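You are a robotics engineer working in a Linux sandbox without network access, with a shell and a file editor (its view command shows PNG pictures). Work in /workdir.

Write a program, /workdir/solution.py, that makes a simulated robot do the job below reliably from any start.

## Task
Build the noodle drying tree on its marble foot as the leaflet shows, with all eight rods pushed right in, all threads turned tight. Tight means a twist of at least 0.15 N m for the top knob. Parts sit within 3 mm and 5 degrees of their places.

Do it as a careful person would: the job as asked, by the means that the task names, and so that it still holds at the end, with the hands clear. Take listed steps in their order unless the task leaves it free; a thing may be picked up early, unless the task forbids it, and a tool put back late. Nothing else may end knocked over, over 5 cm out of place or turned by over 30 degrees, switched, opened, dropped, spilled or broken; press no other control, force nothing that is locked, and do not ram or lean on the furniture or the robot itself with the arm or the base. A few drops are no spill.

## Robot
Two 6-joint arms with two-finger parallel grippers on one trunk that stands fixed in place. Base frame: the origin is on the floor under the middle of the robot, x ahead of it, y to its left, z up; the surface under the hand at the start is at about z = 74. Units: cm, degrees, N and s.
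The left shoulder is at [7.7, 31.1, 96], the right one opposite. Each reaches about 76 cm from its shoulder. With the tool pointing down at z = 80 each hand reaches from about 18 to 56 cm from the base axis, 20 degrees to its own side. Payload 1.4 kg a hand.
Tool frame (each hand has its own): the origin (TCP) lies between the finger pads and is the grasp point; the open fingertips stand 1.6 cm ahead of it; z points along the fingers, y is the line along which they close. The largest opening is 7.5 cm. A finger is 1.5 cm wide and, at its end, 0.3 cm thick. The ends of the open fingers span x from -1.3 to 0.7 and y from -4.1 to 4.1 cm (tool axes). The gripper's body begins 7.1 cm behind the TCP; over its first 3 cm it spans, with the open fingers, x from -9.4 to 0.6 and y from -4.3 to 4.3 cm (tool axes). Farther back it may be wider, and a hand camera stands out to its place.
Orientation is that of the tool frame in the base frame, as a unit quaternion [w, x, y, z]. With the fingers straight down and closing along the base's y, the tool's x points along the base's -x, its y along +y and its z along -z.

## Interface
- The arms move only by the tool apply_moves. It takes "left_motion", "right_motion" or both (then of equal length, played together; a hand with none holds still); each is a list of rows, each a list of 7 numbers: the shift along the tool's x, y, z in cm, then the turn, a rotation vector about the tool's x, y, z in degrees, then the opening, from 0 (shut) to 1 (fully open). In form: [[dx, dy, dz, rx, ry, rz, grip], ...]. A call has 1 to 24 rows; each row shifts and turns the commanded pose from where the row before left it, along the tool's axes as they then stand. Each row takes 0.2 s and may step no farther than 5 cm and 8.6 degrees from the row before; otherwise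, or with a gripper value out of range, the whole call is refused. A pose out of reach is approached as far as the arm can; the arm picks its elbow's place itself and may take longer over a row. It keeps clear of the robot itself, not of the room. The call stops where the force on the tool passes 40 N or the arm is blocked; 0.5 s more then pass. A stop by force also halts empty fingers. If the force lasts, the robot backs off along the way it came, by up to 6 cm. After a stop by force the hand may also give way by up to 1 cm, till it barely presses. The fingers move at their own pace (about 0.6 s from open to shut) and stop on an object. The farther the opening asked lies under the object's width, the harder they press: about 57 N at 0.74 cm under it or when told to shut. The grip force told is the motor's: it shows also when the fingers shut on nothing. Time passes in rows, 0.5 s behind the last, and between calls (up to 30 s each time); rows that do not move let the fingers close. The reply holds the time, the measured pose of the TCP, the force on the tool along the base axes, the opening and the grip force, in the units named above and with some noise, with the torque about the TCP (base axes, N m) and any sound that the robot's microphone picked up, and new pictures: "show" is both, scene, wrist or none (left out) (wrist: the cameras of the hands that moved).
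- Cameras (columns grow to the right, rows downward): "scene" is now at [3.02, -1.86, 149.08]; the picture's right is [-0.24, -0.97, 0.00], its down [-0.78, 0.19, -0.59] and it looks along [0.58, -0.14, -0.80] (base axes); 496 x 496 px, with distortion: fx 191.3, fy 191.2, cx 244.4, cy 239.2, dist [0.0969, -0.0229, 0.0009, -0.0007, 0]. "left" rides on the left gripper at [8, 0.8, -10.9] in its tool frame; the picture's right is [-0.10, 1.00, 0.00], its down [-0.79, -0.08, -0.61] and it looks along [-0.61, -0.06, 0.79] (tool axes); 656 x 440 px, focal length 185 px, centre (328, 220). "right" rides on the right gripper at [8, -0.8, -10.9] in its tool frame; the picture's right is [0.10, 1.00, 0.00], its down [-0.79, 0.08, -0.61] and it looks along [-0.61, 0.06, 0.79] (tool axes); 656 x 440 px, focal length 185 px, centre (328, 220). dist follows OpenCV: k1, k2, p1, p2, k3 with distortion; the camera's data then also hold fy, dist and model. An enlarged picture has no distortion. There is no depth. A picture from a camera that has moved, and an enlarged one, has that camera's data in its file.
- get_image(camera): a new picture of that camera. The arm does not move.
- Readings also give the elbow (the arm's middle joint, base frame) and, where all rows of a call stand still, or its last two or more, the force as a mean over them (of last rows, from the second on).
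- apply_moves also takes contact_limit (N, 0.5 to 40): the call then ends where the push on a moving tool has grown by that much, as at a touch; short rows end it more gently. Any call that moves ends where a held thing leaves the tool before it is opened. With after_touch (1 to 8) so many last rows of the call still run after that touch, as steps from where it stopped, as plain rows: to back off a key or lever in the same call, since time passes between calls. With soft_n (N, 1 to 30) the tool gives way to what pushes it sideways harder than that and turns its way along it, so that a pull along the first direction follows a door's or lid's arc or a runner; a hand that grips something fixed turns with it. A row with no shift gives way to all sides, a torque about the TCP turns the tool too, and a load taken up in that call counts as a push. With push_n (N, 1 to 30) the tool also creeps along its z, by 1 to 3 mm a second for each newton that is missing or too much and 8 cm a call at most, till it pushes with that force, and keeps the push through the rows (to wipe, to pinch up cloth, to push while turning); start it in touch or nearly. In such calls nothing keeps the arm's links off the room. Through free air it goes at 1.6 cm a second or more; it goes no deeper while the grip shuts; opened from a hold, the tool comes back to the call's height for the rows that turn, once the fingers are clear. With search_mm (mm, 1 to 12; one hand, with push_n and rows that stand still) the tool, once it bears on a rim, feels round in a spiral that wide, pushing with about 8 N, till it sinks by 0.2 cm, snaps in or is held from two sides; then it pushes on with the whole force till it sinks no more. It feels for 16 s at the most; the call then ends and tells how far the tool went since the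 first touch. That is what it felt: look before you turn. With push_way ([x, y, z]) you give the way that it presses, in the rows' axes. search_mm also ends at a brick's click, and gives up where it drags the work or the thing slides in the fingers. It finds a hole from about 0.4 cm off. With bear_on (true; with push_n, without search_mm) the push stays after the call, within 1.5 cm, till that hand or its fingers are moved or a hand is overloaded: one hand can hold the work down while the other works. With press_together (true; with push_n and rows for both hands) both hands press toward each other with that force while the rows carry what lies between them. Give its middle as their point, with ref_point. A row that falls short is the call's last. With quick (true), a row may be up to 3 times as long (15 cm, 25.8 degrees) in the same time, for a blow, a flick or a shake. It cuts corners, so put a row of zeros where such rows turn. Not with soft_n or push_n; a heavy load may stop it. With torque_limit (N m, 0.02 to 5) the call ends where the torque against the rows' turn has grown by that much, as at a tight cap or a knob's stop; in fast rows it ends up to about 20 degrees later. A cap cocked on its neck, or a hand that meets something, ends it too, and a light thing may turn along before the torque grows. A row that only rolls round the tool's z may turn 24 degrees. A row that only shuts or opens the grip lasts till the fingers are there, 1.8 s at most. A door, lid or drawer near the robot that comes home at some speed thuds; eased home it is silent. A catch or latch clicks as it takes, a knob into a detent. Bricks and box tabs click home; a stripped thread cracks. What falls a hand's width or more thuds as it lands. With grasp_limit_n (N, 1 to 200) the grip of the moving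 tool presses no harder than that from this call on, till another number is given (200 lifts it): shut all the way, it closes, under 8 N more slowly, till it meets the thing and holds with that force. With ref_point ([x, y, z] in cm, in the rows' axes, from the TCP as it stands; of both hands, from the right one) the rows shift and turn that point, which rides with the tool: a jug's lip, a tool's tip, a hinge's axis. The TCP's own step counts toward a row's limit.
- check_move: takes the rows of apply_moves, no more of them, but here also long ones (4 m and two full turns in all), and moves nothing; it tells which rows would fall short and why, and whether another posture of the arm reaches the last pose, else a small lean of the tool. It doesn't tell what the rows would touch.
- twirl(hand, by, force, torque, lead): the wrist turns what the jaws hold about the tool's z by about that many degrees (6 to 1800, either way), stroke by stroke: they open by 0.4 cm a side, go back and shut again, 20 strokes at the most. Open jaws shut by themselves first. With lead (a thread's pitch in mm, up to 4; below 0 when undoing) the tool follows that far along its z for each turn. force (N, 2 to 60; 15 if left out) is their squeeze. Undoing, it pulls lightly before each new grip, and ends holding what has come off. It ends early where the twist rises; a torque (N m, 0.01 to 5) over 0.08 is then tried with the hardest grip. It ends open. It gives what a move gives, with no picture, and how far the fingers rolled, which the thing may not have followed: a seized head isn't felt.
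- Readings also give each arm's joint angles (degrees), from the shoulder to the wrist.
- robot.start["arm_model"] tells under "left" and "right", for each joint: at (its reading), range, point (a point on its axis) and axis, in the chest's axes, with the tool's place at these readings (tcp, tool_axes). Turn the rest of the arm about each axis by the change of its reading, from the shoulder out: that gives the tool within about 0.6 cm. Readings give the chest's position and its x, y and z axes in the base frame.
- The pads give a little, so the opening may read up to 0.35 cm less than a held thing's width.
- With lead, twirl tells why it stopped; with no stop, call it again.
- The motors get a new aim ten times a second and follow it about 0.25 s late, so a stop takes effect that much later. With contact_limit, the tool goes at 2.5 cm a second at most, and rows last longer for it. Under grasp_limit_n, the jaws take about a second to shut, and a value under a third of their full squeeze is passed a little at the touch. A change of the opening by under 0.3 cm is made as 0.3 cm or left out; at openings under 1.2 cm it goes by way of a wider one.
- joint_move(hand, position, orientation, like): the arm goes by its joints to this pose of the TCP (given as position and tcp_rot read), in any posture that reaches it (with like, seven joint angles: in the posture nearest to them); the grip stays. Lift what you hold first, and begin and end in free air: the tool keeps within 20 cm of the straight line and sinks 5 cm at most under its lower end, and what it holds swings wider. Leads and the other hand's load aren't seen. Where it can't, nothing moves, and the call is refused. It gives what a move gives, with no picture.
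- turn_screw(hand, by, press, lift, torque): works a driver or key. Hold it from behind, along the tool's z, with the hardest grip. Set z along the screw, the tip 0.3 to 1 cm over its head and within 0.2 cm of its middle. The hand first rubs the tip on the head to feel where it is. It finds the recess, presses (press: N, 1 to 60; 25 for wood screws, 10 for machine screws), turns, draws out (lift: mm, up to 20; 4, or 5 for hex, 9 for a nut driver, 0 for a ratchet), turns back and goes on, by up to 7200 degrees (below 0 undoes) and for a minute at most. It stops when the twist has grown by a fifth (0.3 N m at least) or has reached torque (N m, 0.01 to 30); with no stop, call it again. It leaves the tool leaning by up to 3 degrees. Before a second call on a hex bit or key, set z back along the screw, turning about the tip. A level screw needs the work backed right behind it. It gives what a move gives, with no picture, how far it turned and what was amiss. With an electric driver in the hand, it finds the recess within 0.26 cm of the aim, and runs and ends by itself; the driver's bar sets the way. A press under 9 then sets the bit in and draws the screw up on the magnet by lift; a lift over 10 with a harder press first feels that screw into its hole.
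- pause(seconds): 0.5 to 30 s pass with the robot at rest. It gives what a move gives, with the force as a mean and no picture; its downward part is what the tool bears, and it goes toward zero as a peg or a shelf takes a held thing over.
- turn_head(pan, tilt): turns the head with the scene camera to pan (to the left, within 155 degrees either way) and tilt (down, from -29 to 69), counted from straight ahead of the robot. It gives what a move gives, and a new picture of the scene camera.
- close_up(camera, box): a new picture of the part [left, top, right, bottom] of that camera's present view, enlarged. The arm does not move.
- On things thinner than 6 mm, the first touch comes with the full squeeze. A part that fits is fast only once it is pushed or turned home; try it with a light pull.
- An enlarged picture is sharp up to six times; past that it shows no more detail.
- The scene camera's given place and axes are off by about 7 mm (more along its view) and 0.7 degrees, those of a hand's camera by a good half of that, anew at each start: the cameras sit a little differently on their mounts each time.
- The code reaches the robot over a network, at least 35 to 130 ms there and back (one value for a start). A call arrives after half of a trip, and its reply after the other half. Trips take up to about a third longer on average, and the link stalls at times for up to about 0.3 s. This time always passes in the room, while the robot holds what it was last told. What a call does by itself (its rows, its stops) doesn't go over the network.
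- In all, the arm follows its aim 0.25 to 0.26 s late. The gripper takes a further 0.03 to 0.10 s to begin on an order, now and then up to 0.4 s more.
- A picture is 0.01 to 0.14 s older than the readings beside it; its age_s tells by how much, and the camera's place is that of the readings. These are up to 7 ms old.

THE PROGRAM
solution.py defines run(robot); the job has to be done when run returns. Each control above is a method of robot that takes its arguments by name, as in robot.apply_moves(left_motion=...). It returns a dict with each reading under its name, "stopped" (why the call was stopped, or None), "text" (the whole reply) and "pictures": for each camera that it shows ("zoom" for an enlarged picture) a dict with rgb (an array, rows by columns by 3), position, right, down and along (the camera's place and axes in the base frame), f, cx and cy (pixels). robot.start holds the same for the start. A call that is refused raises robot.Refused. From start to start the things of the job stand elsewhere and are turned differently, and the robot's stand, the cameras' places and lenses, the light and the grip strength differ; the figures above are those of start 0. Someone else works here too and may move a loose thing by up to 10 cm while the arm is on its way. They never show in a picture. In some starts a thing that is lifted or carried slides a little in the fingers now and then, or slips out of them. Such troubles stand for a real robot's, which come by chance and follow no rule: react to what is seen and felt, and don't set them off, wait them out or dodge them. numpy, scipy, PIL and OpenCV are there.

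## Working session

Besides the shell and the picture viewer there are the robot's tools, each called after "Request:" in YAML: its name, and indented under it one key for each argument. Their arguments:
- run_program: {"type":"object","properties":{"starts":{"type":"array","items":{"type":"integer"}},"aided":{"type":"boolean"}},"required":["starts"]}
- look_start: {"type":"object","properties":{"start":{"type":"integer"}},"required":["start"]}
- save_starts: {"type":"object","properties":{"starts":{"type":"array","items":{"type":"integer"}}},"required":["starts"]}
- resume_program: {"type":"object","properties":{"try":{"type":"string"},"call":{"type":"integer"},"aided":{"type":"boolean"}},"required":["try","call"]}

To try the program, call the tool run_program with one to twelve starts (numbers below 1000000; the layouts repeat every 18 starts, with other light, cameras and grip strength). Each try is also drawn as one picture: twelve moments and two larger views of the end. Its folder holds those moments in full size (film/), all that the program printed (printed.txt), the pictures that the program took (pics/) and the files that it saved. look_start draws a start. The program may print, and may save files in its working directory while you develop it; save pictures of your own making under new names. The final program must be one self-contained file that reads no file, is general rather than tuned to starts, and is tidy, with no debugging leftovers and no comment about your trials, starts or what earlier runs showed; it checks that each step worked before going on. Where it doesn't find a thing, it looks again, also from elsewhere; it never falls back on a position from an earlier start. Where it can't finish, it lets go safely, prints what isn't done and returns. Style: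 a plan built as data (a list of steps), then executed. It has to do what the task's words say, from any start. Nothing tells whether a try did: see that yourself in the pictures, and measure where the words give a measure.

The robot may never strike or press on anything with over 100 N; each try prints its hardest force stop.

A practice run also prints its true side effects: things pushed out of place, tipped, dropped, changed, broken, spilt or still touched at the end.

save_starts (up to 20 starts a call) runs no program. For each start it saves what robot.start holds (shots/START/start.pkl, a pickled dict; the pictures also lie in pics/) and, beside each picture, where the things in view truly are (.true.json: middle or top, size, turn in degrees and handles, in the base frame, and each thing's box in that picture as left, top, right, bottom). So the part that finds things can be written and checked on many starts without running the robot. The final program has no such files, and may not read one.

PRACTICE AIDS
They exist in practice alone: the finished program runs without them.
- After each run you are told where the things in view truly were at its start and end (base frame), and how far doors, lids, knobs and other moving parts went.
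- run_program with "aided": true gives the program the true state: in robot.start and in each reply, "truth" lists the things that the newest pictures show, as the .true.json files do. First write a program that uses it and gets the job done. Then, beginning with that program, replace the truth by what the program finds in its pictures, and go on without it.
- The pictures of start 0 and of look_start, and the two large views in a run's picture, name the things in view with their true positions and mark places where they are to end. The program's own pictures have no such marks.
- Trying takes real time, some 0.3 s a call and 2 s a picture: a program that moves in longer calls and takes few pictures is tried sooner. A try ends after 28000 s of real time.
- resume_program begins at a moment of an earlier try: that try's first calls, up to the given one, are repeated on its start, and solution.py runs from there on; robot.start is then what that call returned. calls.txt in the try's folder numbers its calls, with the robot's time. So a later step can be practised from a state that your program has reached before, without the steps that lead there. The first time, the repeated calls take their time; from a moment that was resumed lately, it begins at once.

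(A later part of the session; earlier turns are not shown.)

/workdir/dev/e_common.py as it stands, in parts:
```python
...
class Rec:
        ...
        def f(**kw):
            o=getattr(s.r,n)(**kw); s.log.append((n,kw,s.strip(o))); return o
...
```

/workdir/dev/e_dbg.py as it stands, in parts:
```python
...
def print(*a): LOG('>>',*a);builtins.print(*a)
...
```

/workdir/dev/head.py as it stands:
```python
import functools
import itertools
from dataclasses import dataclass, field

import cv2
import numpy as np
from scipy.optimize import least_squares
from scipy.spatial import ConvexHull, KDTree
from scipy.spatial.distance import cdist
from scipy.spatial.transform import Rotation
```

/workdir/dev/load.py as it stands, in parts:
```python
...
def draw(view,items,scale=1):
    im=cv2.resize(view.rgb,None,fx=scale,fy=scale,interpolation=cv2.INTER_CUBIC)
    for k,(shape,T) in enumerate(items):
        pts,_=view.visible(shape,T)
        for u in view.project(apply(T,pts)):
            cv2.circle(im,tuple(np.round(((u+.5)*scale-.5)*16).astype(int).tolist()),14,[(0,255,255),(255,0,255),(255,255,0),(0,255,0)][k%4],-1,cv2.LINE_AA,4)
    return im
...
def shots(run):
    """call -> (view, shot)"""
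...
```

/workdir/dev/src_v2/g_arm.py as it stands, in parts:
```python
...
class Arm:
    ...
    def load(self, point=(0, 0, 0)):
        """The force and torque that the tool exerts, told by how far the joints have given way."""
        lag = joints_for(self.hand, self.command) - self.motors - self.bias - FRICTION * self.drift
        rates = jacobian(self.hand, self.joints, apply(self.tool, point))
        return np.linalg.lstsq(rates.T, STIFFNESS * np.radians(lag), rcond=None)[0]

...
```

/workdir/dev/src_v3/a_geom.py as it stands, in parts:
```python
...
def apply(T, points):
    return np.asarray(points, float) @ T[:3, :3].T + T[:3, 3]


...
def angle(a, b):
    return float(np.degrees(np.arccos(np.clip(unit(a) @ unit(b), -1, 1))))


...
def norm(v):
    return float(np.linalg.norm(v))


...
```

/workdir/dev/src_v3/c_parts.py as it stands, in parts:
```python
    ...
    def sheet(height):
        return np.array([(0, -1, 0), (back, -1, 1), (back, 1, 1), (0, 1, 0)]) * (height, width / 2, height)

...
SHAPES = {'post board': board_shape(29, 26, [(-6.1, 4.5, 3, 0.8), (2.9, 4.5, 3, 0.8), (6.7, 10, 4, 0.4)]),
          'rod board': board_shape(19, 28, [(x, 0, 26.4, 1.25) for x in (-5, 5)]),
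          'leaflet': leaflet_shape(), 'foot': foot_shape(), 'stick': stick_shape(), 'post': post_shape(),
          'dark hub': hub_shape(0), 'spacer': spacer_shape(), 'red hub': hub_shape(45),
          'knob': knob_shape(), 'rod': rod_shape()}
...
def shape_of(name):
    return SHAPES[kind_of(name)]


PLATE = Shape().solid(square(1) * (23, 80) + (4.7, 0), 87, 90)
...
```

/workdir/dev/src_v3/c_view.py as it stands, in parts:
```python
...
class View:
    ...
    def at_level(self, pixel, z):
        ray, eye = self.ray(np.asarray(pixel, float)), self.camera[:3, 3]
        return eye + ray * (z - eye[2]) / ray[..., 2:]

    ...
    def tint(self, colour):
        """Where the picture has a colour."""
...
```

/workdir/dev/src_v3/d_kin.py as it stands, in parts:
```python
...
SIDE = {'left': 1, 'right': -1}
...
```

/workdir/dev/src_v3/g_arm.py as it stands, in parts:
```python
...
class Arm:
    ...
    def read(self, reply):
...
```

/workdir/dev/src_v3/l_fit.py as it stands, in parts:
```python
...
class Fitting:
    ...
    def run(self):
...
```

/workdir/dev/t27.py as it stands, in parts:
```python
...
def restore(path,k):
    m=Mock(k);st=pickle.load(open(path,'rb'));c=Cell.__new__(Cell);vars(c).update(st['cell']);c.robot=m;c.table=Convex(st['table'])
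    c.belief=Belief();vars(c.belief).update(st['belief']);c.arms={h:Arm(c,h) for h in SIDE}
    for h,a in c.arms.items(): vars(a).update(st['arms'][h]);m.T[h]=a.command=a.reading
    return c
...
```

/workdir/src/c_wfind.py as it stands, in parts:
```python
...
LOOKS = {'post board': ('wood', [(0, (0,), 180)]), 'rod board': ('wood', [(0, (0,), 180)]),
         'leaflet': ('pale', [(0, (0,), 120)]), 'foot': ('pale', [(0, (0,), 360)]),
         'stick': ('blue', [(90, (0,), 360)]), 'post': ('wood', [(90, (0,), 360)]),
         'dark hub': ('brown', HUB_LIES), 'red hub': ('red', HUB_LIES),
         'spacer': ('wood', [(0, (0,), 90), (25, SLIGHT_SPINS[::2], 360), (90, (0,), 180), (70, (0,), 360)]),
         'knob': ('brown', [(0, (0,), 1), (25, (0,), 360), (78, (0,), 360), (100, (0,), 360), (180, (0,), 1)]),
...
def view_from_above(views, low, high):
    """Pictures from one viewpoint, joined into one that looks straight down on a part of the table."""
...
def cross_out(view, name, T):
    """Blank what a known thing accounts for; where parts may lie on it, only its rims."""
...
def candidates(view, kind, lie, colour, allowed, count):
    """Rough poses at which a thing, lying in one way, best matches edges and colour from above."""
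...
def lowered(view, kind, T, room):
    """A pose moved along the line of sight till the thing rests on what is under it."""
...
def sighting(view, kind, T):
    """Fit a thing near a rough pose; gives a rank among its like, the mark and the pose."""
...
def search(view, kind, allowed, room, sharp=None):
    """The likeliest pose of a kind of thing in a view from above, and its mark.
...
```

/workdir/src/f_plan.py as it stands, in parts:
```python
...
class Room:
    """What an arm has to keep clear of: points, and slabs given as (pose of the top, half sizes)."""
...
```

Request:
run_program:
  starts: [109,113,115,124]

```text
start 109: the program ran to its end; ended at 89 s after 50 calls; force stops 0; side effects: none; picture: runs/022_start109/film.png
truly, at the start (base frame, cm): marble foot middle [45.5, -11.1, 75.6], turned -122.0 degrees; noodle post middle [49.0, -39.7, 76.2], turned -97.0 degrees; dark hub middle [28.6, -29.0, 76.3], turned 10.0 degrees; hub spacer middle [36.4, -30.9, 76.7], turned -139.0 degrees; red hub middle [34.1, -50.5, 76.3], turned -39.0 degrees; drying rod middle [27.8, 14.9, 76.3], turned -6.0 degrees; drying rod middle [31.2, 14.5, 76.3], turned -6.0 degrees; drying rod middle [34.5, 14.1, 76.3], turned -6.0 degrees; drying rod middle [37.9, 13.7, 76.3], turned -6.0 degrees; drying rod middle [41.3, 13.4, 76.3], turned -6.0 degrees; drying rod middle [44.7, 13.0, 76.3], turned -6.0 degrees; drying rod middle [48.0, 12.6, 76.3], turned -6.0 degrees; drying rod middle [51.4, 12.3, 76.3], turned -6.0 degrees; lifting stick middle [43.5, -38.5, 76.3], turned -148.0 degrees; top knob middle [40.5, -64.3, 75.6], turned 138.0 degrees; rod board middle [39.6, 13.6, 75.1], turned -96.0 degrees
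truly, at the end (base frame, cm): marble foot middle [45.5, -11.1, 75.6], turned -122.0 degrees; noodle post middle [49.0, -39.7, 76.2], turned -97.0 degrees; dark hub middle [28.6, -29.0, 76.3], turned 10.0 degrees; hub spacer middle [36.4, -30.9, 76.7], turned -139.0 degrees; red hub middle [34.1, -50.5, 76.3], turned -39.0 degrees; drying rod middle [27.8, 14.9, 76.3], turned -6.0 degrees; drying rod middle [31.2, 14.5, 76.3], turned -6.0 degrees; drying rod middle [34.5, 14.1, 76.3], turned -6.0 degrees; drying rod middle [37.9, 13.7, 76.3], turned -6.0 degrees; drying rod middle [41.3, 13.4, 76.3], turned -6.0 degrees; drying rod middle [44.7, 13.0, 76.3], turned -6.0 degrees; drying rod middle [48.0, 12.6, 76.3], turned -6.0 degrees; drying rod middle [51.4, 12.3, 76.3], turned -6.0 degrees; lifting stick middle [43.5, -38.5, 76.3], turned -148.0 degrees; top knob middle [40.5, -64.3, 75.6], turned 138.0 degrees; post board middle [39.0, -40.0, 74.9], turned -90.0 degrees

start 113: the program ran to its end; ended at 83 s after 46 calls; force stops 0; side effects: none; picture: runs/022_start113/film.png
truly, at the start (base frame, cm): marble foot middle [38.8, 11.3, 75.6], turned -78.0 degrees; noodle post middle [43.6, -20.7, 76.2], turned -92.0 degrees; dark hub middle [24.8, -4.7, 76.1], turned 169.0 degrees; hub spacer middle [20.9, -30.3, 76.7], turned -95.0 degrees; red hub middle [22.3, -15.4, 76.3], turned 155.0 degrees; drying rod middle [21.5, 33.1, 76.3], turned 10.0 degrees; drying rod middle [24.9, 33.7, 76.3], turned 10.0 degrees; drying rod middle [28.2, 34.4, 76.3], turned 10.0 degrees; drying rod middle [31.6, 35.0, 76.3], turned 10.0 degrees; drying rod middle [34.9, 35.6, 76.3], turned 10.0 degrees; drying rod middle [38.2, 36.2, 76.3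], turned 10.0 degrees; drying rod middle [41.6, 36.8, 76.3], turned 10.0 degrees; drying rod middle [44.9, 37.4, 76.3], turned 10.0 degrees; lifting stick middle [38.2, -19.2, 76.3], turned -82.0 degrees; top knob middle [26.6, -31.6, 76.7], turned 177.0 degrees; rod board middle [33.2, 35.3, 75.1], turned -80.0 degrees
truly, at the end (base frame, cm): marble foot middle [38.8, 11.3, 75.6], turned -78.0 degrees; noodle post middle [43.6, -20.7, 76.2], turned -92.0 degrees; dark hub middle [24.8, -4.7, 76.1], turned 169.0 degrees; hub spacer middle [20.9, -30.3, 76.7], turned -95.0 degrees; red hub middle [22.3, -15.4, 76.3], turned 155.0 degrees; drying rod middle [21.5, 33.1, 76.3], turned 10.0 degrees; drying rod middle [24.9, 33.7, 76.3], turned 10.0 degrees; drying rod middle [28.2, 34.4, 76.3], turned 10.0 degrees; drying rod middle [31.6, 35.0, 76.3], turned 10.0 degrees; drying rod middle [34.9, 35.6, 76.3], turned 10.0 degrees; drying rod middle [38.2, 36.2, 76.3], turned 10.0 degrees; drying rod middle [41.6, 36.8, 76.3], turned 10.0 degrees; drying rod middle [44.9, 37.4, 76.3], turned 10.0 degrees; lifting stick middle [38.2, -19.2, 76.3], turned -82.0 degrees; top knob middle [26.6, -31.6, 76.7], turned 177.0 degrees; post board middle [33.6, -20.5, 74.9], turned -93.0 degrees

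start 115: the program ran to its end; ended at 85 s after 45 calls; force stops 0; side effects: none; picture: runs/022_start115/film.png
truly, at the start (base frame, cm): marble foot middle [37.8, -8.5, 75.6], turned -68.0 degrees; noodle post middle [44.9, -34.6, 76.2], turned -95.0 degrees; dark hub middle [31.4, -24.9, 76.3], turned -90.0 degrees; hub spacer middle [24.0, -30.4, 76.7], turned -161.0 degrees; red hub middle [20.9, -20.6, 76.1], turned -60.0 degrees; drying rod middle [23.2, 18.5, 76.3], turned 1.0 degrees; drying rod middle [26.6, 18.6, 76.3], turned 1.0 degrees; drying rod middle [30.0, 18.6, 76.3], turned 1.0 degrees; drying rod middle [33.4, 18.7, 76.3], turned 1.0 degrees; drying rod middle [36.8, 18.7, 76.3], turned 1.0 degrees; drying rod middle [40.2, 18.8, 76.3], turned 1.0 degrees; drying rod middle [43.6, 18.8, 76.3], turned 1.0 degrees; drying rod middle [47.0, 18.9, 76.3], turned 1.0 degrees; lifting stick middle [39.4, -33.4, 76.3], turned -110.0 degrees; top knob middle [31.3, -38.5, 76.7], turned -118.0 degrees; rod board middle [35.1, 18.7, 75.1], turned -89.0 degrees
truly, at the end (base frame, cm): marble foot middle [37.8, -8.5, 75.6], turned -68.0 degrees; noodle post middle [44.9, -34.6, 76.2], turned -95.0 degrees; dark hub middle [31.4, -24.9, 76.3], turned -90.0 degrees; hub spacer middle [24.0, -30.4, 76.7], turned -161.0 degrees; red hub middle [20.9, -20.6, 76.1], turned -60.0 degrees; drying rod middle [23.2, 18.5, 76.3], turned 1.0 degrees; drying rod middle [26.6, 18.6, 76.3], turned 1.0 degrees; drying rod middle [30.0, 18.6, 76.3], turned 1.0 degrees; drying rod middle [33.4, 18.7, 76.3], turned 1.0 degrees; drying rod middle [36.8, 18.7, 76.3], turned 1.0 degrees; drying rod middle [40.2, 18.8, 76.3], turned 1.0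 degrees; drying rod middle [43.6, 18.8, 76.3], turned 1.0 degrees; drying rod middle [47.0, 18.9, 76.3], turned 1.0 degrees; lifting stick middle [39.4, -33.4, 76.3], turned -110.0 degrees; top knob middle [31.3, -38.5, 76.7], turned -118.0 degrees; post board middle [34.9, -34.9, 74.9], turned -90.0 degrees

start 124: the program ran to its end; ended at 331 s after 114 calls; force stops 0; side effects: none; picture: runs/022_start124/film.png
truly, at the start (base frame, cm): marble foot middle [38.5, -8.1, 75.6], turned -73.0 degrees; noodle post middle [42.9, -37.6, 76.2], turned -96.0 degrees; dark hub middle [27.1, -29.7, 76.3], turned 4.0 degrees; hub spacer middle [17.9, -24.0, 75.3], turned -17.0 degrees; red hub middle [20.2, -37.9, 76.3], turned -18.0 degrees; drying rod middle [23.4, 19.9, 76.3], turned -1.0 degrees; drying rod middle [26.8, 19.8, 76.3], turned -1.0 degrees; drying rod middle [30.2, 19.8, 76.3], turned -1.0 degrees; drying rod middle [33.6, 19.7, 76.3], turned -1.0 degrees; drying rod middle [37.0, 19.6, 76.3], turned -1.0 degrees; drying rod middle [40.4, 19.6, 76.3], turned -1.0 degrees; drying rod middle [43.8, 19.5, 76.3], turned -1.0 degrees; drying rod middle [47.2, 19.5, 76.3], turned -1.0 degrees; lifting stick middle [37.5, -36.1, 76.3], turned -107.0 degrees; top knob middle [28.2, -38.0, 76.7], turned 146.0 degrees; rod board middle [35.3, 19.7, 75.1], turned -91.0 degrees
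truly, at the end (base frame, cm): marble foot middle [38.5, -8.1, 75.6], turned -73.0 degrees; noodle post middle [42.9, -37.6, 76.2], turned -96.0 degrees; dark hub middle [27.1, -29.7, 76.3], turned 4.0 degrees; hub spacer middle [17.9, -24.0, 75.3], turned -17.0 degrees; red hub middle [20.2, -37.9, 76.3], turned -18.0 degrees; drying rod middle [23.4, 19.9, 76.3], turned -1.0 degrees; drying rod middle [26.8, 19.8, 76.3], turned -1.0 degrees; drying rod middle [30.2, 19.8, 76.3], turned -1.0 degrees; drying rod middle [33.6, 19.7, 76.3], turned -1.0 degrees; drying rod middle [37.0, 19.6, 76.3], turned -1.0 degrees; drying rod middle [40.4, 19.6, 76.3], turned -1.0 degrees; drying rod middle [43.8, 19.5, 76.3], turned -1.0 degrees; drying rod middle [47.2, 19.5, 76.3], turned -1.0 degrees; lifting stick middle [37.5, -36.1, 76.3], turned -107.0 degrees; top knob middle [28.2, -38.0, 76.7], turned 146.0 degrees; post board middle [32.9, -37.2, 74.9], turned -94.0 degrees
```

```bash
cd /workdir; cat > dev/cmp.py <<'E'
import sys,json,re,numpy as np,glob
np.set_printoptions(precision=1,suppress=True)
N={'foot':'marble foot','post':'noodle post','stick':'lifting stick','spacer':'hub spacer','knob':'top knob'}
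for d in sys.argv[1:]:
    k=int(d.split('start')[1]);tr=json.load(open(f'/workdir/shots/{k%18}/pics/000_scene.true.json'))['things'];o=[]
    for l in open(d+'/dbg.txt'):
        m=re.match(r'END (.*) \[(.*)\] (\d+)',l)
        if m and not re.match('rod [2-7]|leaflet',m[1]):
            n=m[1];c=np.array(m[2].split(),float);t=[x for x in tr if x['name']==('drying rod' if n[-1].isdigit() else N.get(n,n))]
            if t:
                x=min(t,key=lambda x:np.linalg.norm(c-x['centre']));o.append(f"{n} {c-x['centre']} {m[3]}/{x['tilt']}")
    print(k,k%18,'; '.join(o))
E
python3 dev/cmp.py runs/022_*; sed -n '/fit28/,$p' runs/022_start124/dbg.txt | grep -v ^END | cut -c1-130
```

```text
109 1 foot [-1.2 -0.2 -0. ] 0/0; rod board [-1.3 -0.2  0. ] 0/0; rod 1 [-1.3 -0.1  0. ] 89/90; rod 8 [-1.5 -0.2 -0.1] 91/90; stick [-1.  -0.2  0. ] 90/90; red hub [-1.  -0.2  0.1] 0/0; dark hub [-1.1 -0.2  0.1] 0/0; knob [-0.8 -0.2  0.2] 78/78; post [-1.1 -0.1  0. ] 90/90; spacer [-1.1 -0.2  0. ] 0/0
113 5 foot [0.4 0.8 0. ] 0/0; rod board [-0.2  0.6  0. ] 0/0; rod 1 [-0.1  0.5 -0.1] 91/90; rod 8 [-0.6  0.8 -0.1] 89/90; stick [ 1.1  0.8 -0.1] 90/90; red hub [0.9 0.4 0.1] 0/0; dark hub [0.9 0.5 0. ] 18/16; knob [ 1.4  0.5 -0. ] 0/0; post [ 1.1  0.9 -0.1] 90/90; spacer [1.7 0.5 0.2] 17/0
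115 7 foot [-0.5  0.5  0. ] 0/0; rod board [-1.   0.5  0. ] 0/0; rod 1 [-1.1  0.4 -0.1] 90/90; rod 8 [-0.7  0.7 -0.1] 92/90; stick [-0.1  0.5 -0.1] 91/90; red hub [-0.4  0.2  0. ] 13/14; dark hub [-0.3  0.4  0. ] 0/0; knob [ 0.   0.6 -0.2] 7/0; post [-0.2  0.5  0.1] 90/90; spacer [-0.2  0.2  0. ] 0/0
124 16 foot [0.3 0.3 0. ] 0/0; rod board [ 0.   0.2 -0. ] 0/0; rod 1 [-0.1  0.1  0.1] 90/90; rod 8 [ 0.   0.3 -0. ] 90/90; stick [ 0.8  0.3 -0.1] 90/90; red hub [ 0.7 -0.   0. ] 1/0; dark hub [0.7 0.1 0. ] 0/0; knob [ 0.8  0.2 -0. ] 3/0; post [ 0.8  0.3 -0.1] 90/90; spacer [0.6 0.1 0.1] 90/90
  fit28 c23 scene spacer sup 0.52 n 165 d [ 0.01 -0.01 -0.01  0.48  0.51 -0.13]
  fit29 c26 left  foot sup 0.93 n 282 d [-0.05  0.72 -1.    1.73  0.47 -1.7 ]
  fit30 c28 left  foot sup 0.87 n 301 d [ 0.06 -0.04  0.03  0.05 -0.    0.06]
  fit31 c30 left  foot sup 0.86 n 348 d [-0.08  0.03  0.03 -0.34 -0.04 -0.14]
  fit32 c35 right foot sup 0.90 n 302 d [-0.63 -0.74 -0.94 -1.03  3.57  3.18]
  fit33 c37 right foot sup 0.80 n 301 d [ 0.02  0.4   0.15 -0.05  0.22  0.31]
  fit34 c39 right foot sup 0.85 n 302 d [ 0.14 -0.04  0.06  0.16 -0.16 -0.25]
  fit35 c41 right foot sup 0.67 n 187 d [ 0.16 -0.16 -0.18 -0.23 -0.09 -0.03]
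  fit36 c41 right post board sup 0.97 n 89 d [ 0.08 -0.06 -0.06 -0.02 -0.01  0.09]
  fit37 c41 right dark hub sup 0.73 n 352 d [-0.01  0.04  0.04  0.79  0.23  0.04]
  fit38 c41 right knob sup 0.83 n 228 d [-0.02 -0.07 -0.   -1.89  0.05  0.92]
  fit39 c41 right post sup 0.84 n 617 d [ 0.02 -0.01 -0.01 -0.   -0.32  0.04]
  fit40 c41 right spacer sup 0.15 n 139 d [ 0.07 -0.02 -0.13  0.05 -0.52  0.31]
 search41 c41 right stick mark 0.80 [ 38.55 -34.26  75.97] tilt 89
  fit42 c41 right stick sup 0.75 n 375 d [ 0.01  0.   -0.02  0.04  0.19  0.03]
  fit43 c43 right dark hub sup 0.84 n 131 d [ 0.17 -0.27 -0.08 -0.31  0.4  -0.13]
  fit44 c43 right knob sup 0.87 n 228 d [ 0.01 -0.03  0.   -0.44 -0.15  0.78]
 search45 c43 right red hub mark 0.92 [ 21.04 -37.94  76.51] tilt 1
  fit46 c43 right red hub sup 0.85 n 397 d [ 0.   -0.    0.   -0.01 -0.01  0.03]
  fit47 c45 right post board sup 0.96 n 55 d [ 0.1   0.08  0.01  0.11 -0.2   0.01]
  fit48 c45 right knob sup 0.85 n 180 d [ 0.    0.05 -0.09  0.01  0.   -0.67]
  fit49 c45 right post sup 0.92 n 133 d [ 0.    0.02 -0.16 -0.04  0.7  -0.  ]
  fit50 c45 right stick sup 0.91 n 278 d [ 0.04  0.01 -0.02 -0.16 -1.69  0.15]
  fit51 c45 right red hub sup 0.83 n 104 d [ 0.   -0.01 -0.04  0.3  -0.32  0.19]
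 search52 c45 right dark hub mark 0.84 [ 27.85 -29.66  76.36] tilt 0
  fit53 c45 right dark hub sup 0.76 n 321 d [ 0.    0.   -0.    0.03  0.02  0.09]
  fit54 c47 right post board sup 0.95 n 21 d [ 0.04 -0.02 -0.   -0.06 -0.1  -0.16]
  fit55 c47 right post sup 0.78 n 110 d [ 0.01  0.01  0.05  0.18  0.08 -0.02]
  fit56 c47 right stick sup 0.75 n 237 d [-0.02 -0.01  0.    1.02 -0.26  0.6 ]
  fit57 c47 right red hub sup 0.82 n 313 d [-0.    0.    0.04  0.1  -0.12  0.02]
  fit58 c47 right dark hub sup 0.77 n 282 d [ 0.01  0.02  0.04  0.41 -0.07  0.14]
 search59 c47 right knob mark 0.78 [ 29.16 -37.66  76.14] tilt 4
  fit60 c47 right knob sup 0.71 n 207 d [ 0.01  0.01 -0.02  0.06 -0.1  -0.  ]
  fit61 c49 right post board sup 0.66 n 86 d [-0.09  0.19 -0.14  0.11  0.37 -0.06]
  fit62 c49 right stick sup 0.75 n 403 d [-0.17 -0.04  0.22  0.35  0.34  0.15]
  fit63 c49 right dark hub sup 0.86 n 140 d [ 0.02 -0.06  0.02 -0.33  0.07 -0.21]
 search64 c49 right post mark 0.91 [ 43.76 -37.56  76.12] tilt 90
  fit65 c49 right post sup 0.83 n 594 d [ 0.02 -0.02 -0.01 -0.04 -0.02 -0.07]
  fit66 c52 right foot sup 0.96 n 208 d [-0.01  0.13 -0.01  0.32  0.17  0.17]
 search67 c52 right spacer mark 0.44 [39.53 -8.13 78.47] tilt 90
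 search68 c73 scene spacer mark 0.51 [73.58  7.36 75.8 ] tilt 70
  fit69 c75 left  foot sup 0.85 n 391 d [ 0.07  0.06 -0.05  0.12 -0.27  0.05]
  fit70 c75 left  post board sup 0.85 n 142 d [ 0.08 -0.04  0.14 -0.23  0.16  0.16]
  fit71 c75 left  rod board sup 0.98 n 58 d [ 0.03  0.03 -0.05 -0.02 -0.13 -0.11]
  fit72 c75 left  stick sup 0.68 n 301 d [ 0.03  0.   -0.   -0.01 -0.18  0.06]
  fit73 c75 left  red hub sup 0.79 n 92 d [-0.01  0.   -0.05 -0.03 -0.13  0.02]
  fit74 c75 left  dark hub sup 0.62 n 338 d [-0.   -0.   -0.01  0.03 -0.01 -0.01]
  fit75 c75 left  knob sup 0.67 n 140 d [-0.03  0.    0.02  0.34  0.38 -1.35]
  fit76 c75 left  post sup 0.79 n 586 d [-0.19  0.12  0.04  0.11 -0.09  0.22]
 search77 c75 left  spacer mark 0.52 [32.2   0.11 77.67] tilt 91
  fit78 c78 right foot sup 0.78 n 451 d [ 0.07 -0.04  0.01  0.03  0.02 -0.09]
  fit79 c78 right post board sup 0.97 n 58 d [-0.01  0.05  0.04 -0.    0.07 -0.05]
  fit80 c78 right rod board sup 0.73 n 158 d [-0.06 -0.03 -0.06  0.03  0.04  0.12]
  fit81 c78 right rod 1 sup 0.62 n 99 d [-0.07 -0.05  0.15 -0.1   0.08 -0.03]
  fit82 c78 right rod 3 sup 0.60 n 192 d [-0.04 -0.    0.03  0.37  0.08  0.17]
  fit83 c78 right rod 4 sup 0.49 n 192 d [-0.    0.   -0.04 -0.26 -0.02 -0.05]
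  fit84 c78 right rod 5 sup 0.58 n 192 d [-0.03 -0.01  0.04 -0.04 -0.02  0.02]
  fit85 c78 right rod 6 sup 0.52 n 192 d [ 0.01 -0.    0.02  0.15 -0.    0.03]
  fit86 c78 right rod 7 sup 0.52 n 188 d [ 0.06  0.03 -0.05  0.79 -0.17  0.47]
  fit87 c78 right rod 8 sup 0.48 n 182 d [ 0.05  0.05 -0.12  0.73  0.07  0.52]
  fit88 c78 right stick sup 0.69 n 145 d [-0.01  0.   -0.   -0.02 -0.07 -0.05]
  fit89 c78 right dark hub sup 0.85 n 303 d [ 0.02  0.03 -0.05 -0.03 -0.06 -0.01]
  fit90 c78 right post sup 0.81 n 238 d [-0.03  0.05  0.06  0.07  0.09  0.16]
 search91 c78 right spacer mark 0.40 [ 38.32 -18.12  77.33] tilt 67
  fit92 c82 left  foot sup 0.73 n 267 d [ 0.05 -0.1   0.22 -0.35 -0.28 -0.02]
  fit93 c82 left  post board sup 0.79 n 83 d [ 0.04  0.02 -0.07  0.02 -0.22  0.07]
  fit94 c82 left  rod 1 sup 0.86 n 111 d [ 0.05 -0.2   0.17  0.04 -0.17  0.19]
  fit95 c82 left  rod 2 sup 0.80 n 97 d [-0.13 -0.1   0.22 -0.01 -0.12  0.27]
  fit96 c82 left  stick sup 0.65 n 348 d [ 0.02  0.01  0.02 -0.22 -0.14  0.02]
  fit97 c82 left  red hub sup 0.60 n 283 d [ 0.01 -0.01  0.02  0.07  0.01  0.03]
  fit98 c82 left  dark hub sup 0.65 n 332 d [-0.01 -0.02  0.03  0.04  0.07 -0.02]
  fit99 c82 left  post sup 0.66 n 390 d [ 0.02  0.01 -0.05 -0.07  0.06  0.07]
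 search100 c82 left  spacer mark 0.44 [30.74 18.57 76.99] tilt 25
  fit101 c87 left  foot sup 0.83 n 127 d [-0.04 -0.12  0.02 -0.23  0.    0.01]
  fit102 c87 left  post board sup 0.74 n 95 d [ 0.02  0.01 -0.04 -0.06 -0.09  0.06]
  fit103 c87 left  stick sup 0.69 n 422 d [ 0.   -0.01 -0.02 -0.05  0.03  0.02]
  fit104 c87 left  red hub sup 0.63 n 376 d [-0.   -0.01 -0.08 -0.02 -0.13  0.01]
  fit105 c87 left  dark hub sup 0.74 n 344 d [-0.01 -0.02 -0.03 -0.07 -0.1  -0.08]
  fit106 c87 left  post sup 0.76 n 565 d [-0.   -0.03 -0.03 -0.01  0.05  0.07]
 search107 c87 left  spacer mark 0.43 [31.3  -0.47 77.34] tilt 87
  fit108 c89 left  foot sup 0.77 n 179 d [-0.06  0.09 -0.05  0.24  0.13  0.15]
  fit109 c89 left  rod board sup 0.77 n 41 d [-0.05  0.02  0.05  0.07 -0.03  0.1 ]
 search110 c89 left  spacer mark 0.51 [38.49 -6.83 78.41] tilt 83
  fit111 c93 right foot sup 0.93 n 103 d [-0.    0.02 -0.01  0.13  0.31 -0.18]
  fit112 c93 right post board sup 0.88 n 26 d [ 0.03  0.   -0.06  0.06  0.05  0.05]
  fit113 c93 right post sup 0.76 n 245 d [-0.   -0.01  0.02  0.01  0.01 -0.02]
 search114 c93 right spacer mark 0.47 [40.56 -8.98 78.28] tilt 96
  fit115 c96 left  foot sup 0.80 n 388 d [-0.23  0.07 -0.24  0.24  0.09 -0.23]
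  fit116 c96 left  post board sup 0.83 n 93 d [ 0.12  0.01  0.11 -0.15 -0.17  0.12]
  fit117 c96 left  rod board sup 0.83 n 183 d [-0.06 -0.1   0.05 -0.06  0.18  0.07]
  fit118 c96 left  rod 1 sup 0.77 n 137 d [-0.04  0.    0.08 -0.02 -0.02 -0.08]
  fit119 c96 left  rod 2 sup 0.65 n 187 d [ 0.1  -0.   -0.12 -0.22  0.49  0.04]
  fit120 c96 left  rod 3 sup 0.81 n 188 d [-0.08 -0.05  0.17  0.52 -0.06  0.29]
  fit121 c96 left  rod 4 sup 0.80 n 186 d [-0.07 -0.04  0.09  0.08  0.09  0.06]
  fit122 c96 left  rod 5 sup 0.75 n 186 d [-0.09 -0.05  0.15  0.28 -0.02  0.22]
  fit123 c96 left  rod 6 sup 0.80 n 188 d [-0.1  -0.04  0.12  0.25 -0.19  0.39]
  fit124 c96 left  rod 7 sup 0.72 n 186 d [-0.07 -0.03  0.1   0.05 -0.11  0.12]
  fit125 c96 left  rod 8 sup 0.64 n 185 d [-0.05 -0.03  0.1  -0.16 -0.27  0.06]
  fit126 c96 left  stick sup 0.65 n 300 d [-0.04 -0.   -0.01  0.02 -0.04 -0.06]
  fit127 c96 left  dark hub sup 0.59 n 178 d [-0.04  0.    0.02  0.01 -0.   -0.05]
  fit128 c96 left  post sup 0.81 n 522 d [ 0.01  0.   -0.01 -0.   -0.06  0.04]
 search129 c96 left  spacer mark 0.53 [30.   22.3  77.28] tilt 23
  fit130 c100 right rod board sup 0.64 n 72 d [-0.04  0.23  0.35  0.54  0.2  -0.05]
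  fit131 c100 right rod 1 sup 0.83 n 192 d [ 0.15  0.16  0.43  0.75 -0.33 -0.1 ]
  fit132 c100 right rod 2 sup 0.72 n 192 d [-0.08  0.03  0.06  0.29 -0.06  0.2 ]
  fit133 c100 right rod 3 sup 0.68 n 192 d [-0.06  0.03 -0.02 -0.04  0.16  0.03]
  fit134 c100 right rod 4 sup 0.78 n 192 d [-0.02  0.01 -0.03 -0.15  0.02  0.05]
 search135 c100 right spacer mark 0.49 [34.81  9.19 76.44] tilt 26
  fit136 c103 right foot sup 0.76 n 29 d [ 0.   -0.02  0.01 -0.04 -0.04  0.03]
  fit137 c103 right post board sup 0.60 n 119 d [-0.02  0.    0.    0.03  0.15 -0.04]
  fit138 c103 right stick sup 0.76 n 406 d [-0.05 -0.03  0.    0.07 -0.33 -0.18]
  fit139 c103 right dark hub sup 0.80 n 358 d [-0.01 -0.06  0.01 -0.01  0.07  0.09]
  fit140 c103 right knob sup 0.75 n 118 d [-0.07 -0.08  0.15 -1.21  1.2   0.69]
  fit141 c103 right post sup 0.77 n 545 d [ 0.01 -0.05 -0.04  0.1   0.13 -0.  ]
 search142 c103 right spacer mark 0.43 [ 26.37 -41.28  76.63] tilt 10
  fit143 c106 left  rod board sup 0.96 n 34 d [-0.2   0.13 -0.01  0.3   0.36  0.14]
  fit144 c106 left  rod 7 sup 0.85 n 166 d [ 0.02  0.02 -0.01 -0.05 -0.09  0.06]
  fit145 c106 left  rod 8 sup 0.89 n 167 d [-0.02 -0.    0.06 -0.08 -0.32  0.1 ]
 search146 c106 left  spacer mark 0.46 [71.6   5.67 75.29] tilt 90
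  fit147 c110 left  post board sup 0.66 n 115 d [ 0.03 -0.09  0.08 -0.02  0.12  0.02]
  fit148 c110 left  stick sup 0.80 n 329 d [-0.02 -0.05 -0.04 -0.05  0.   -0.03]
  fit149 c110 left  red hub sup 0.84 n 293 d [-0.02 -0.   -0.13  0.16 -0.29  0.04]
  fit150 c110 left  dark hub sup 0.77 n 357 d [ 0.01 -0.02 -0.02 -0.12  0.04 -0.08]
  fit151 c110 left  knob sup 0.74 n 117 d [-0.03 -0.01  0.01  0.15  0.17 -0.72]
  fit152 c110 left  post sup 0.78 n 112 d [-0.   -0.   -0.    0.02 -0.03  0.05]
 search153 c110 left  spacer mark 0.88 [ 18.33 -24.13  75.28] tilt 91
  fit154 c110 left  spacer sup 0.73 n 320 d [-0.01 -0.02 -0.01  0.04 -0.02  0.26]
  fit155 c114 right post board sup 0.73 n 67 d [ 0.04 -0.03  0.03 -0.06 -0.07 -0.03]
 search156 c114 right spacer mark 0.96 [ 18.58 -23.86  75.49] tilt 88
  fit157 c114 right spacer sup 0.94 n 202 d [-0.04  0.03  0.03  0.57  1.86 -0.96]
== checkpoint end call 114
```

```bash
cd /workdir; grep -n "spacer\|knob" runs/022_start113/dbg.txt | cut -c1-120;  grep -n "search.*knob" runs/022_start115/dbg.txt runs/022_start109/dbg.txt| cut -c1-120; cat dev/mont.py
```

```text
23: search23 c18 scene knob mark 0.72 [ 26.21 -33.11  76.29] tilt 1
24:  fit24 c18 scene knob sup 0.72 n 212 d [ 0.01 -0.01 -0.03  0.13  0.02  0.  ]
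27: search27 c18 scene spacer mark 0.85 [ 20.33 -31.68  76.69] tilt 1
28:  fit28 c18 scene spacer sup 0.82 n 219 d [ 0.   -0.   -0.01  0.04  0.03 -0.31]
42:  fit42 c38 right spacer sup 0.90 n 338 d [-0.    0.04  0.08 -0.22 -0.65 -0.2 ]
51:  fit51 c42 right spacer sup 0.78 n 316 d [-0.    0.01 -0.06  1.    0.09 -0.19]
52: search52 c42 right knob mark 0.77 [ 27.96 -31.09  76.41] tilt 1
53:  fit53 c42 right knob sup 0.72 n 237 d [ 0.    0.   -0.01 -0.04 -0.03 -0.  ]
64:  fit64 c46 right knob sup 0.74 n 274 d [-0.05  0.01  0.03  0.1   1.21  6.24]
65: search65 c46 right spacer mark 0.65 [ 22.93 -29.86  77.1 ] tilt 29
66:  fit66 c46 right spacer sup 0.81 n 218 d [-0.49  0.13 -0.92  0.4  12.08  1.3 ]
83:END knob [ 27.99 -31.09  76.65] 0
85:END spacer [ 22.64 -29.83  76.9 ] 17
runs/022_start115/dbg.txt:23: search23 c18 scene knob mark 0.80 [ 30.24 -38.18  76.28] tilt 0
runs/022_start115/dbg.txt:58: search58 c42 right knob mark 0.82 [ 31.38 -37.86  76.13] tilt 6
runs/022_start109/dbg.txt:23: search23 c21 scene knob mark 0.87 [ 40.16 -64.89  75.69] tilt 80
runs/022_start109/dbg.txt:50: search50 c46 right knob mark 0.95 [ 39.58 -64.52  75.99] tilt 78
import sys
from PIL import Image, ImageDraw
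def mont(files,out,cols=2,rot=0,scale=1):
    ims=[Image.open(f).convert('RGB').rotate(rot,expand=True) for f in files]
    ims=[i.resize((int(i.width*scale),int(i.height*scale)),Image.LANCZOS) for i in ims]
    w=max(i.width for i in ims);h=max(i.height for i in ims)
    M=Image.new('RGB',(w*cols,h*((len(ims)+cols-1)//cols)))
    for k,i in enumerate(ims):
        ImageDraw.Draw(i).text((3,3),files[k].split('/')[-1],fill=(255,0,255))
        M.paste(i,(w*(k%cols),h*(k//cols)))
    M.save(out)
if __name__=='__main__':
    a=sys.argv
    mont(a[5:],a[1],int(a[2]),int(a[3]),float(a[4]))
```

```bash
cd /workdir; python3 dev/mont.py /tmp/a.png 2 180 1 runs/022_start113/fit_{064,065,066,052}.jpg runs/022_start115/fit_058.jpg runs/022_start109/fit_050.jpg
```

```text
(no output)
```

View /tmp/a.png

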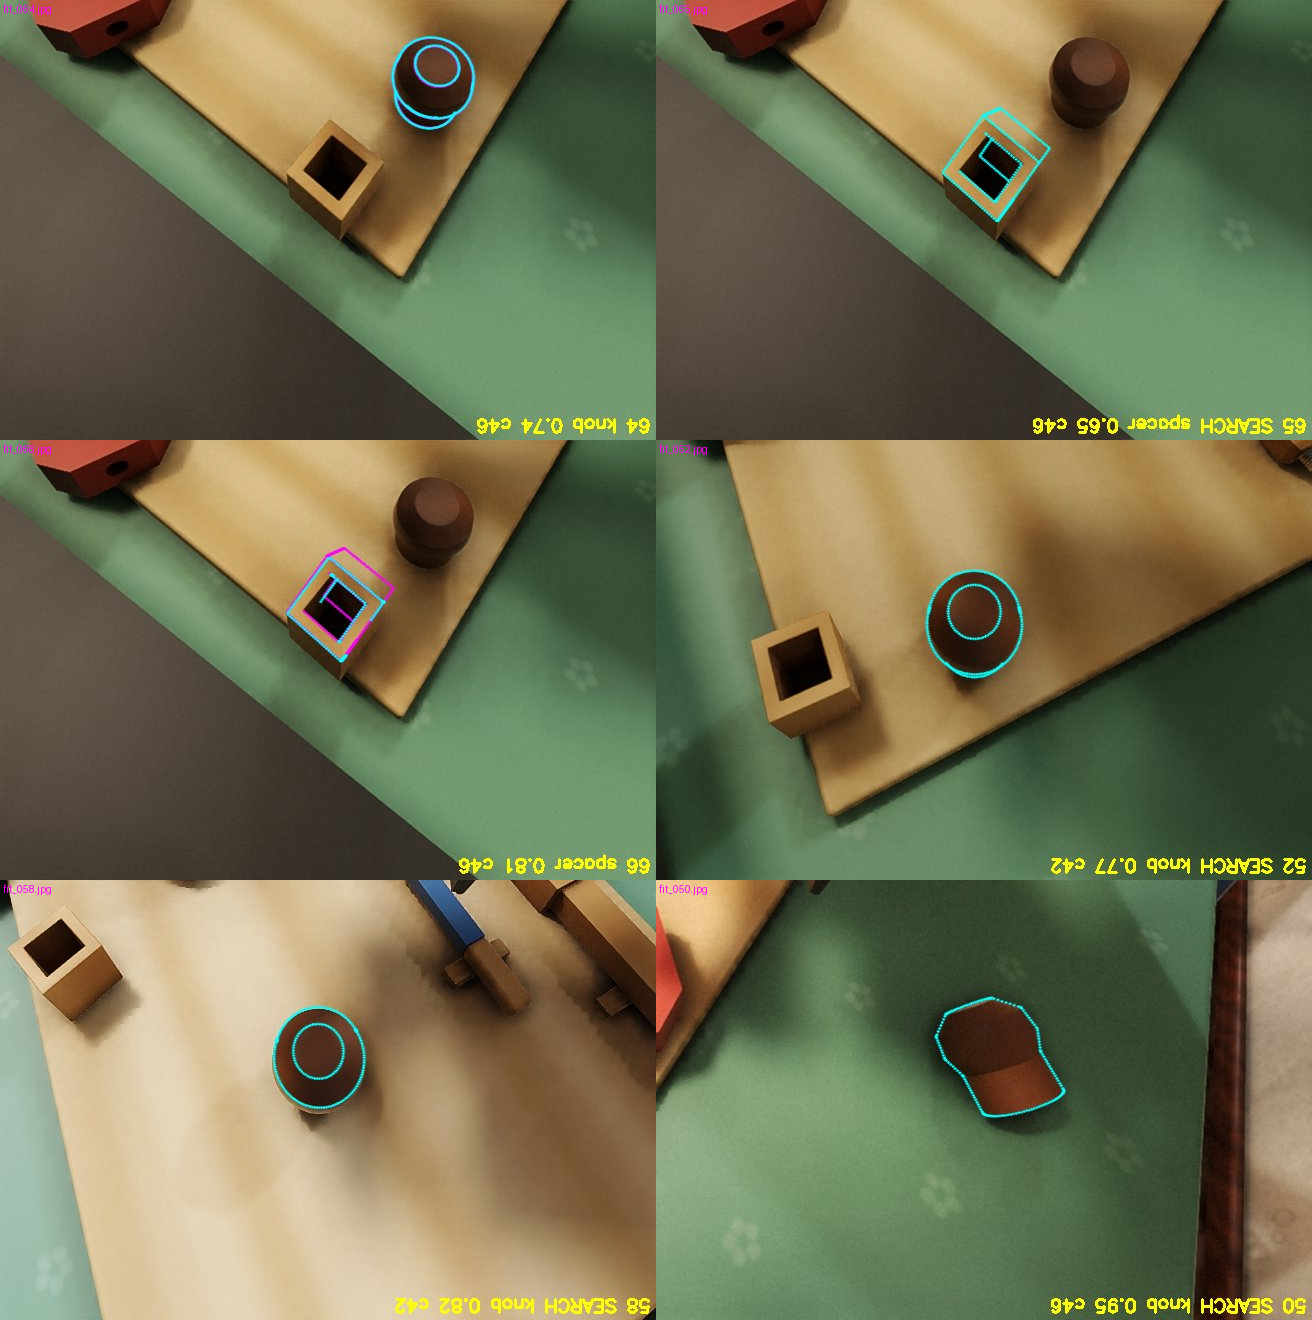

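```bash
cd /workdir; cat > dev/t30.py <<'E'
exec(open('/workdir/dev/t27.py').read().rsplit("if __name__",1)[0])
import re
def searches(run):
    S=shots(run);k=int(run.split('start')[1]);cell=restore(sorted(glob.glob(run+'/ck_*.pkl'))[-1],k)
    for l in open(run+'/dbg.txt'):
        m=re.match(r' search(\d+) c(\d+) (left|right) +(.*) mark (\S+) \[(.*)\]',l)
        if m: yield (cell,int(m[1]),m[4],*S[int(m[2])],np.array(m[6].split(),float))
def setup(cell,name,v,s):
    room=Room(None,[]);mid=v.at_level(v.size/2.,76);r=np.linalg.norm(v.at_level(v.size*(.5,0),76)-mid)
    plan=view_from_above([v],mid[:2]-r-4,mid[:2]+r+4)
    scr=v.screens+[(PLATE,np.eye(4),.2)]
    for n,T in s['poses'].items():
        if n!=name and n not in SIDE:
            cross_out(plan,n,T);room.slabs+=[(T@S,h) for S,h in shape_of(n).slabs];scr.append((shape_of(n),T,-.3 if 'board' in n else .08))
    v.screens=plan.screens=scr
    return plan,room
if __name__=='__main__':
  for cell,no,name,v,s,c in searches(sys.argv[1]):
    if no!=int(sys.argv[2]): continue
    plan,room=setup(cell,name,v,s);tint,lies=LOOKS[name];colour=plan.tint(tint)&~plan.blanked;F=[]
    for lie in lies:
        for T in candidates(plan,name,lie,colour,np.ones_like(colour),4):
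            U=lowered(plan,name,T,room);f=sighting(v,name,U);F.append(f)
            print(lie[0],apply(U,SHAPES[name].middle),round(f[0],2),round(f[1],2),apply(f[2],SHAPES[name].middle),round(angle(f[2][:3,2],Z)))
    sheet([draw(v,[(SHAPES[name],f[2])]) for f in F[:4]]+[plan.rgb],'/tmp/a.png',3,.7,True)
E
python3 dev/t30.py runs/022_start113 65
```

```text
Traceback (most recent call last):
  File "/workdir/dev/t30.py", line 18, in <module>
    for cell,no,name,v,s,c in searches(sys.argv[1]):
                              ~~~~~~~~^^^^^^^^^^^^^
  File "/workdir/dev/t30.py", line 4, in searches
    S=shots(run);k=int(run.split('start')[1]);cell=restore(sorted(glob.glob(run+'/ck_*.pkl'))[-1],k)
  File "<string>", line 75, in shots
  File "<string>", line 75, in <lambda>
TypeError: unsupported operand type(s) for -: 'int' and 'NoneType'
```

View /tmp/a.png

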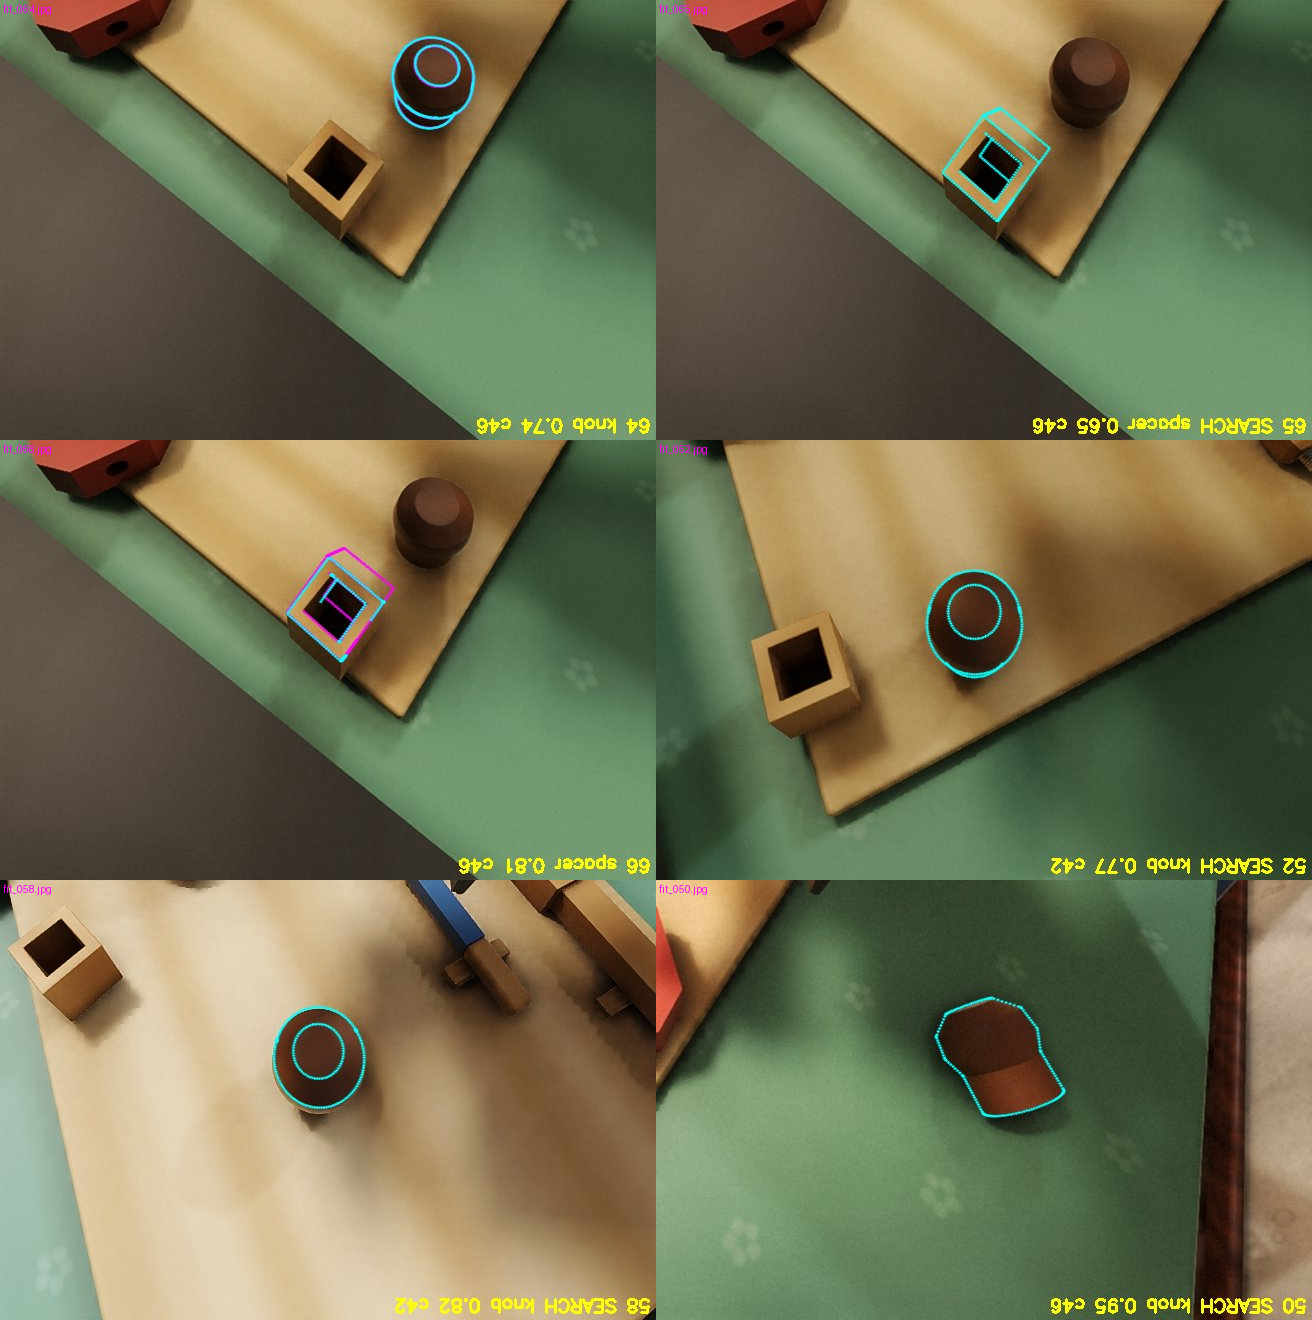

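```bash
cd /workdir; sed -i '/^    base=S\[0\]/d' dev/load.py; python3 dev/t30.py runs/022_start113 65
```

```text
0 [ 22.497 -29.856  76.65 ] 10.32 0.76 [ 22.302 -29.883  76.593] 4
0 [ 22.647 -29.856  76.65 ] 3.68 0.52 [ 22.914 -29.813  76.283] 6
0 [ 22.647 -29.856  76.65 ] 1.68 0.42 [ 22.444 -29.858  76.479] 1
0 [ 22.497 -29.706  76.65 ] -1.3 0.3 [ 22.531 -29.668  76.605] 2
25 [ 22.845 -29.913  77.034] 7.11 0.65 [ 22.967 -29.856  76.704] 24
25 [ 22.831 -29.921  77.088] 7.19 0.65 [ 23.01  -29.906  77.091] 29
25 [ 22.641 -29.8    77.255] 7.71 0.7 [ 22.798 -29.622  76.629] 22
25 [ 22.493 -29.8    77.259] 8.63 0.75 [ 22.776 -29.676  76.661] 20
90 [ 23.667 -29.489  76.235] -2.3 0.25 [ 23.564 -29.44   76.06 ] 87
90 [ 22.599 -30.252  76.235] 3.34 0.54 [ 22.703 -30.171  76.172] 86
90 [ 23.514 -29.947  76.235] 3.66 0.53 [ 23.381 -29.762  76.015] 91
90 [ 22.751 -30.099  76.235] 0.12 0.36 [ 22.684 -30.053  75.843] 86
70 [ 22.475 -30.168  76.739] -0.32 0.33 [ 22.53  -29.992  76.241] 73
70 [ 22.524 -29.99   76.539] 3.42 0.5 [ 22.271 -30.028  76.734] 73
70 [ 22.624 -30.019  76.739] 2.61 0.47 [ 22.811 -30.12   76.67 ] 77
70 [ 22.624 -30.168  76.739] 1.24 0.4 [ 22.792 -30.317  76.71 ] 68
```

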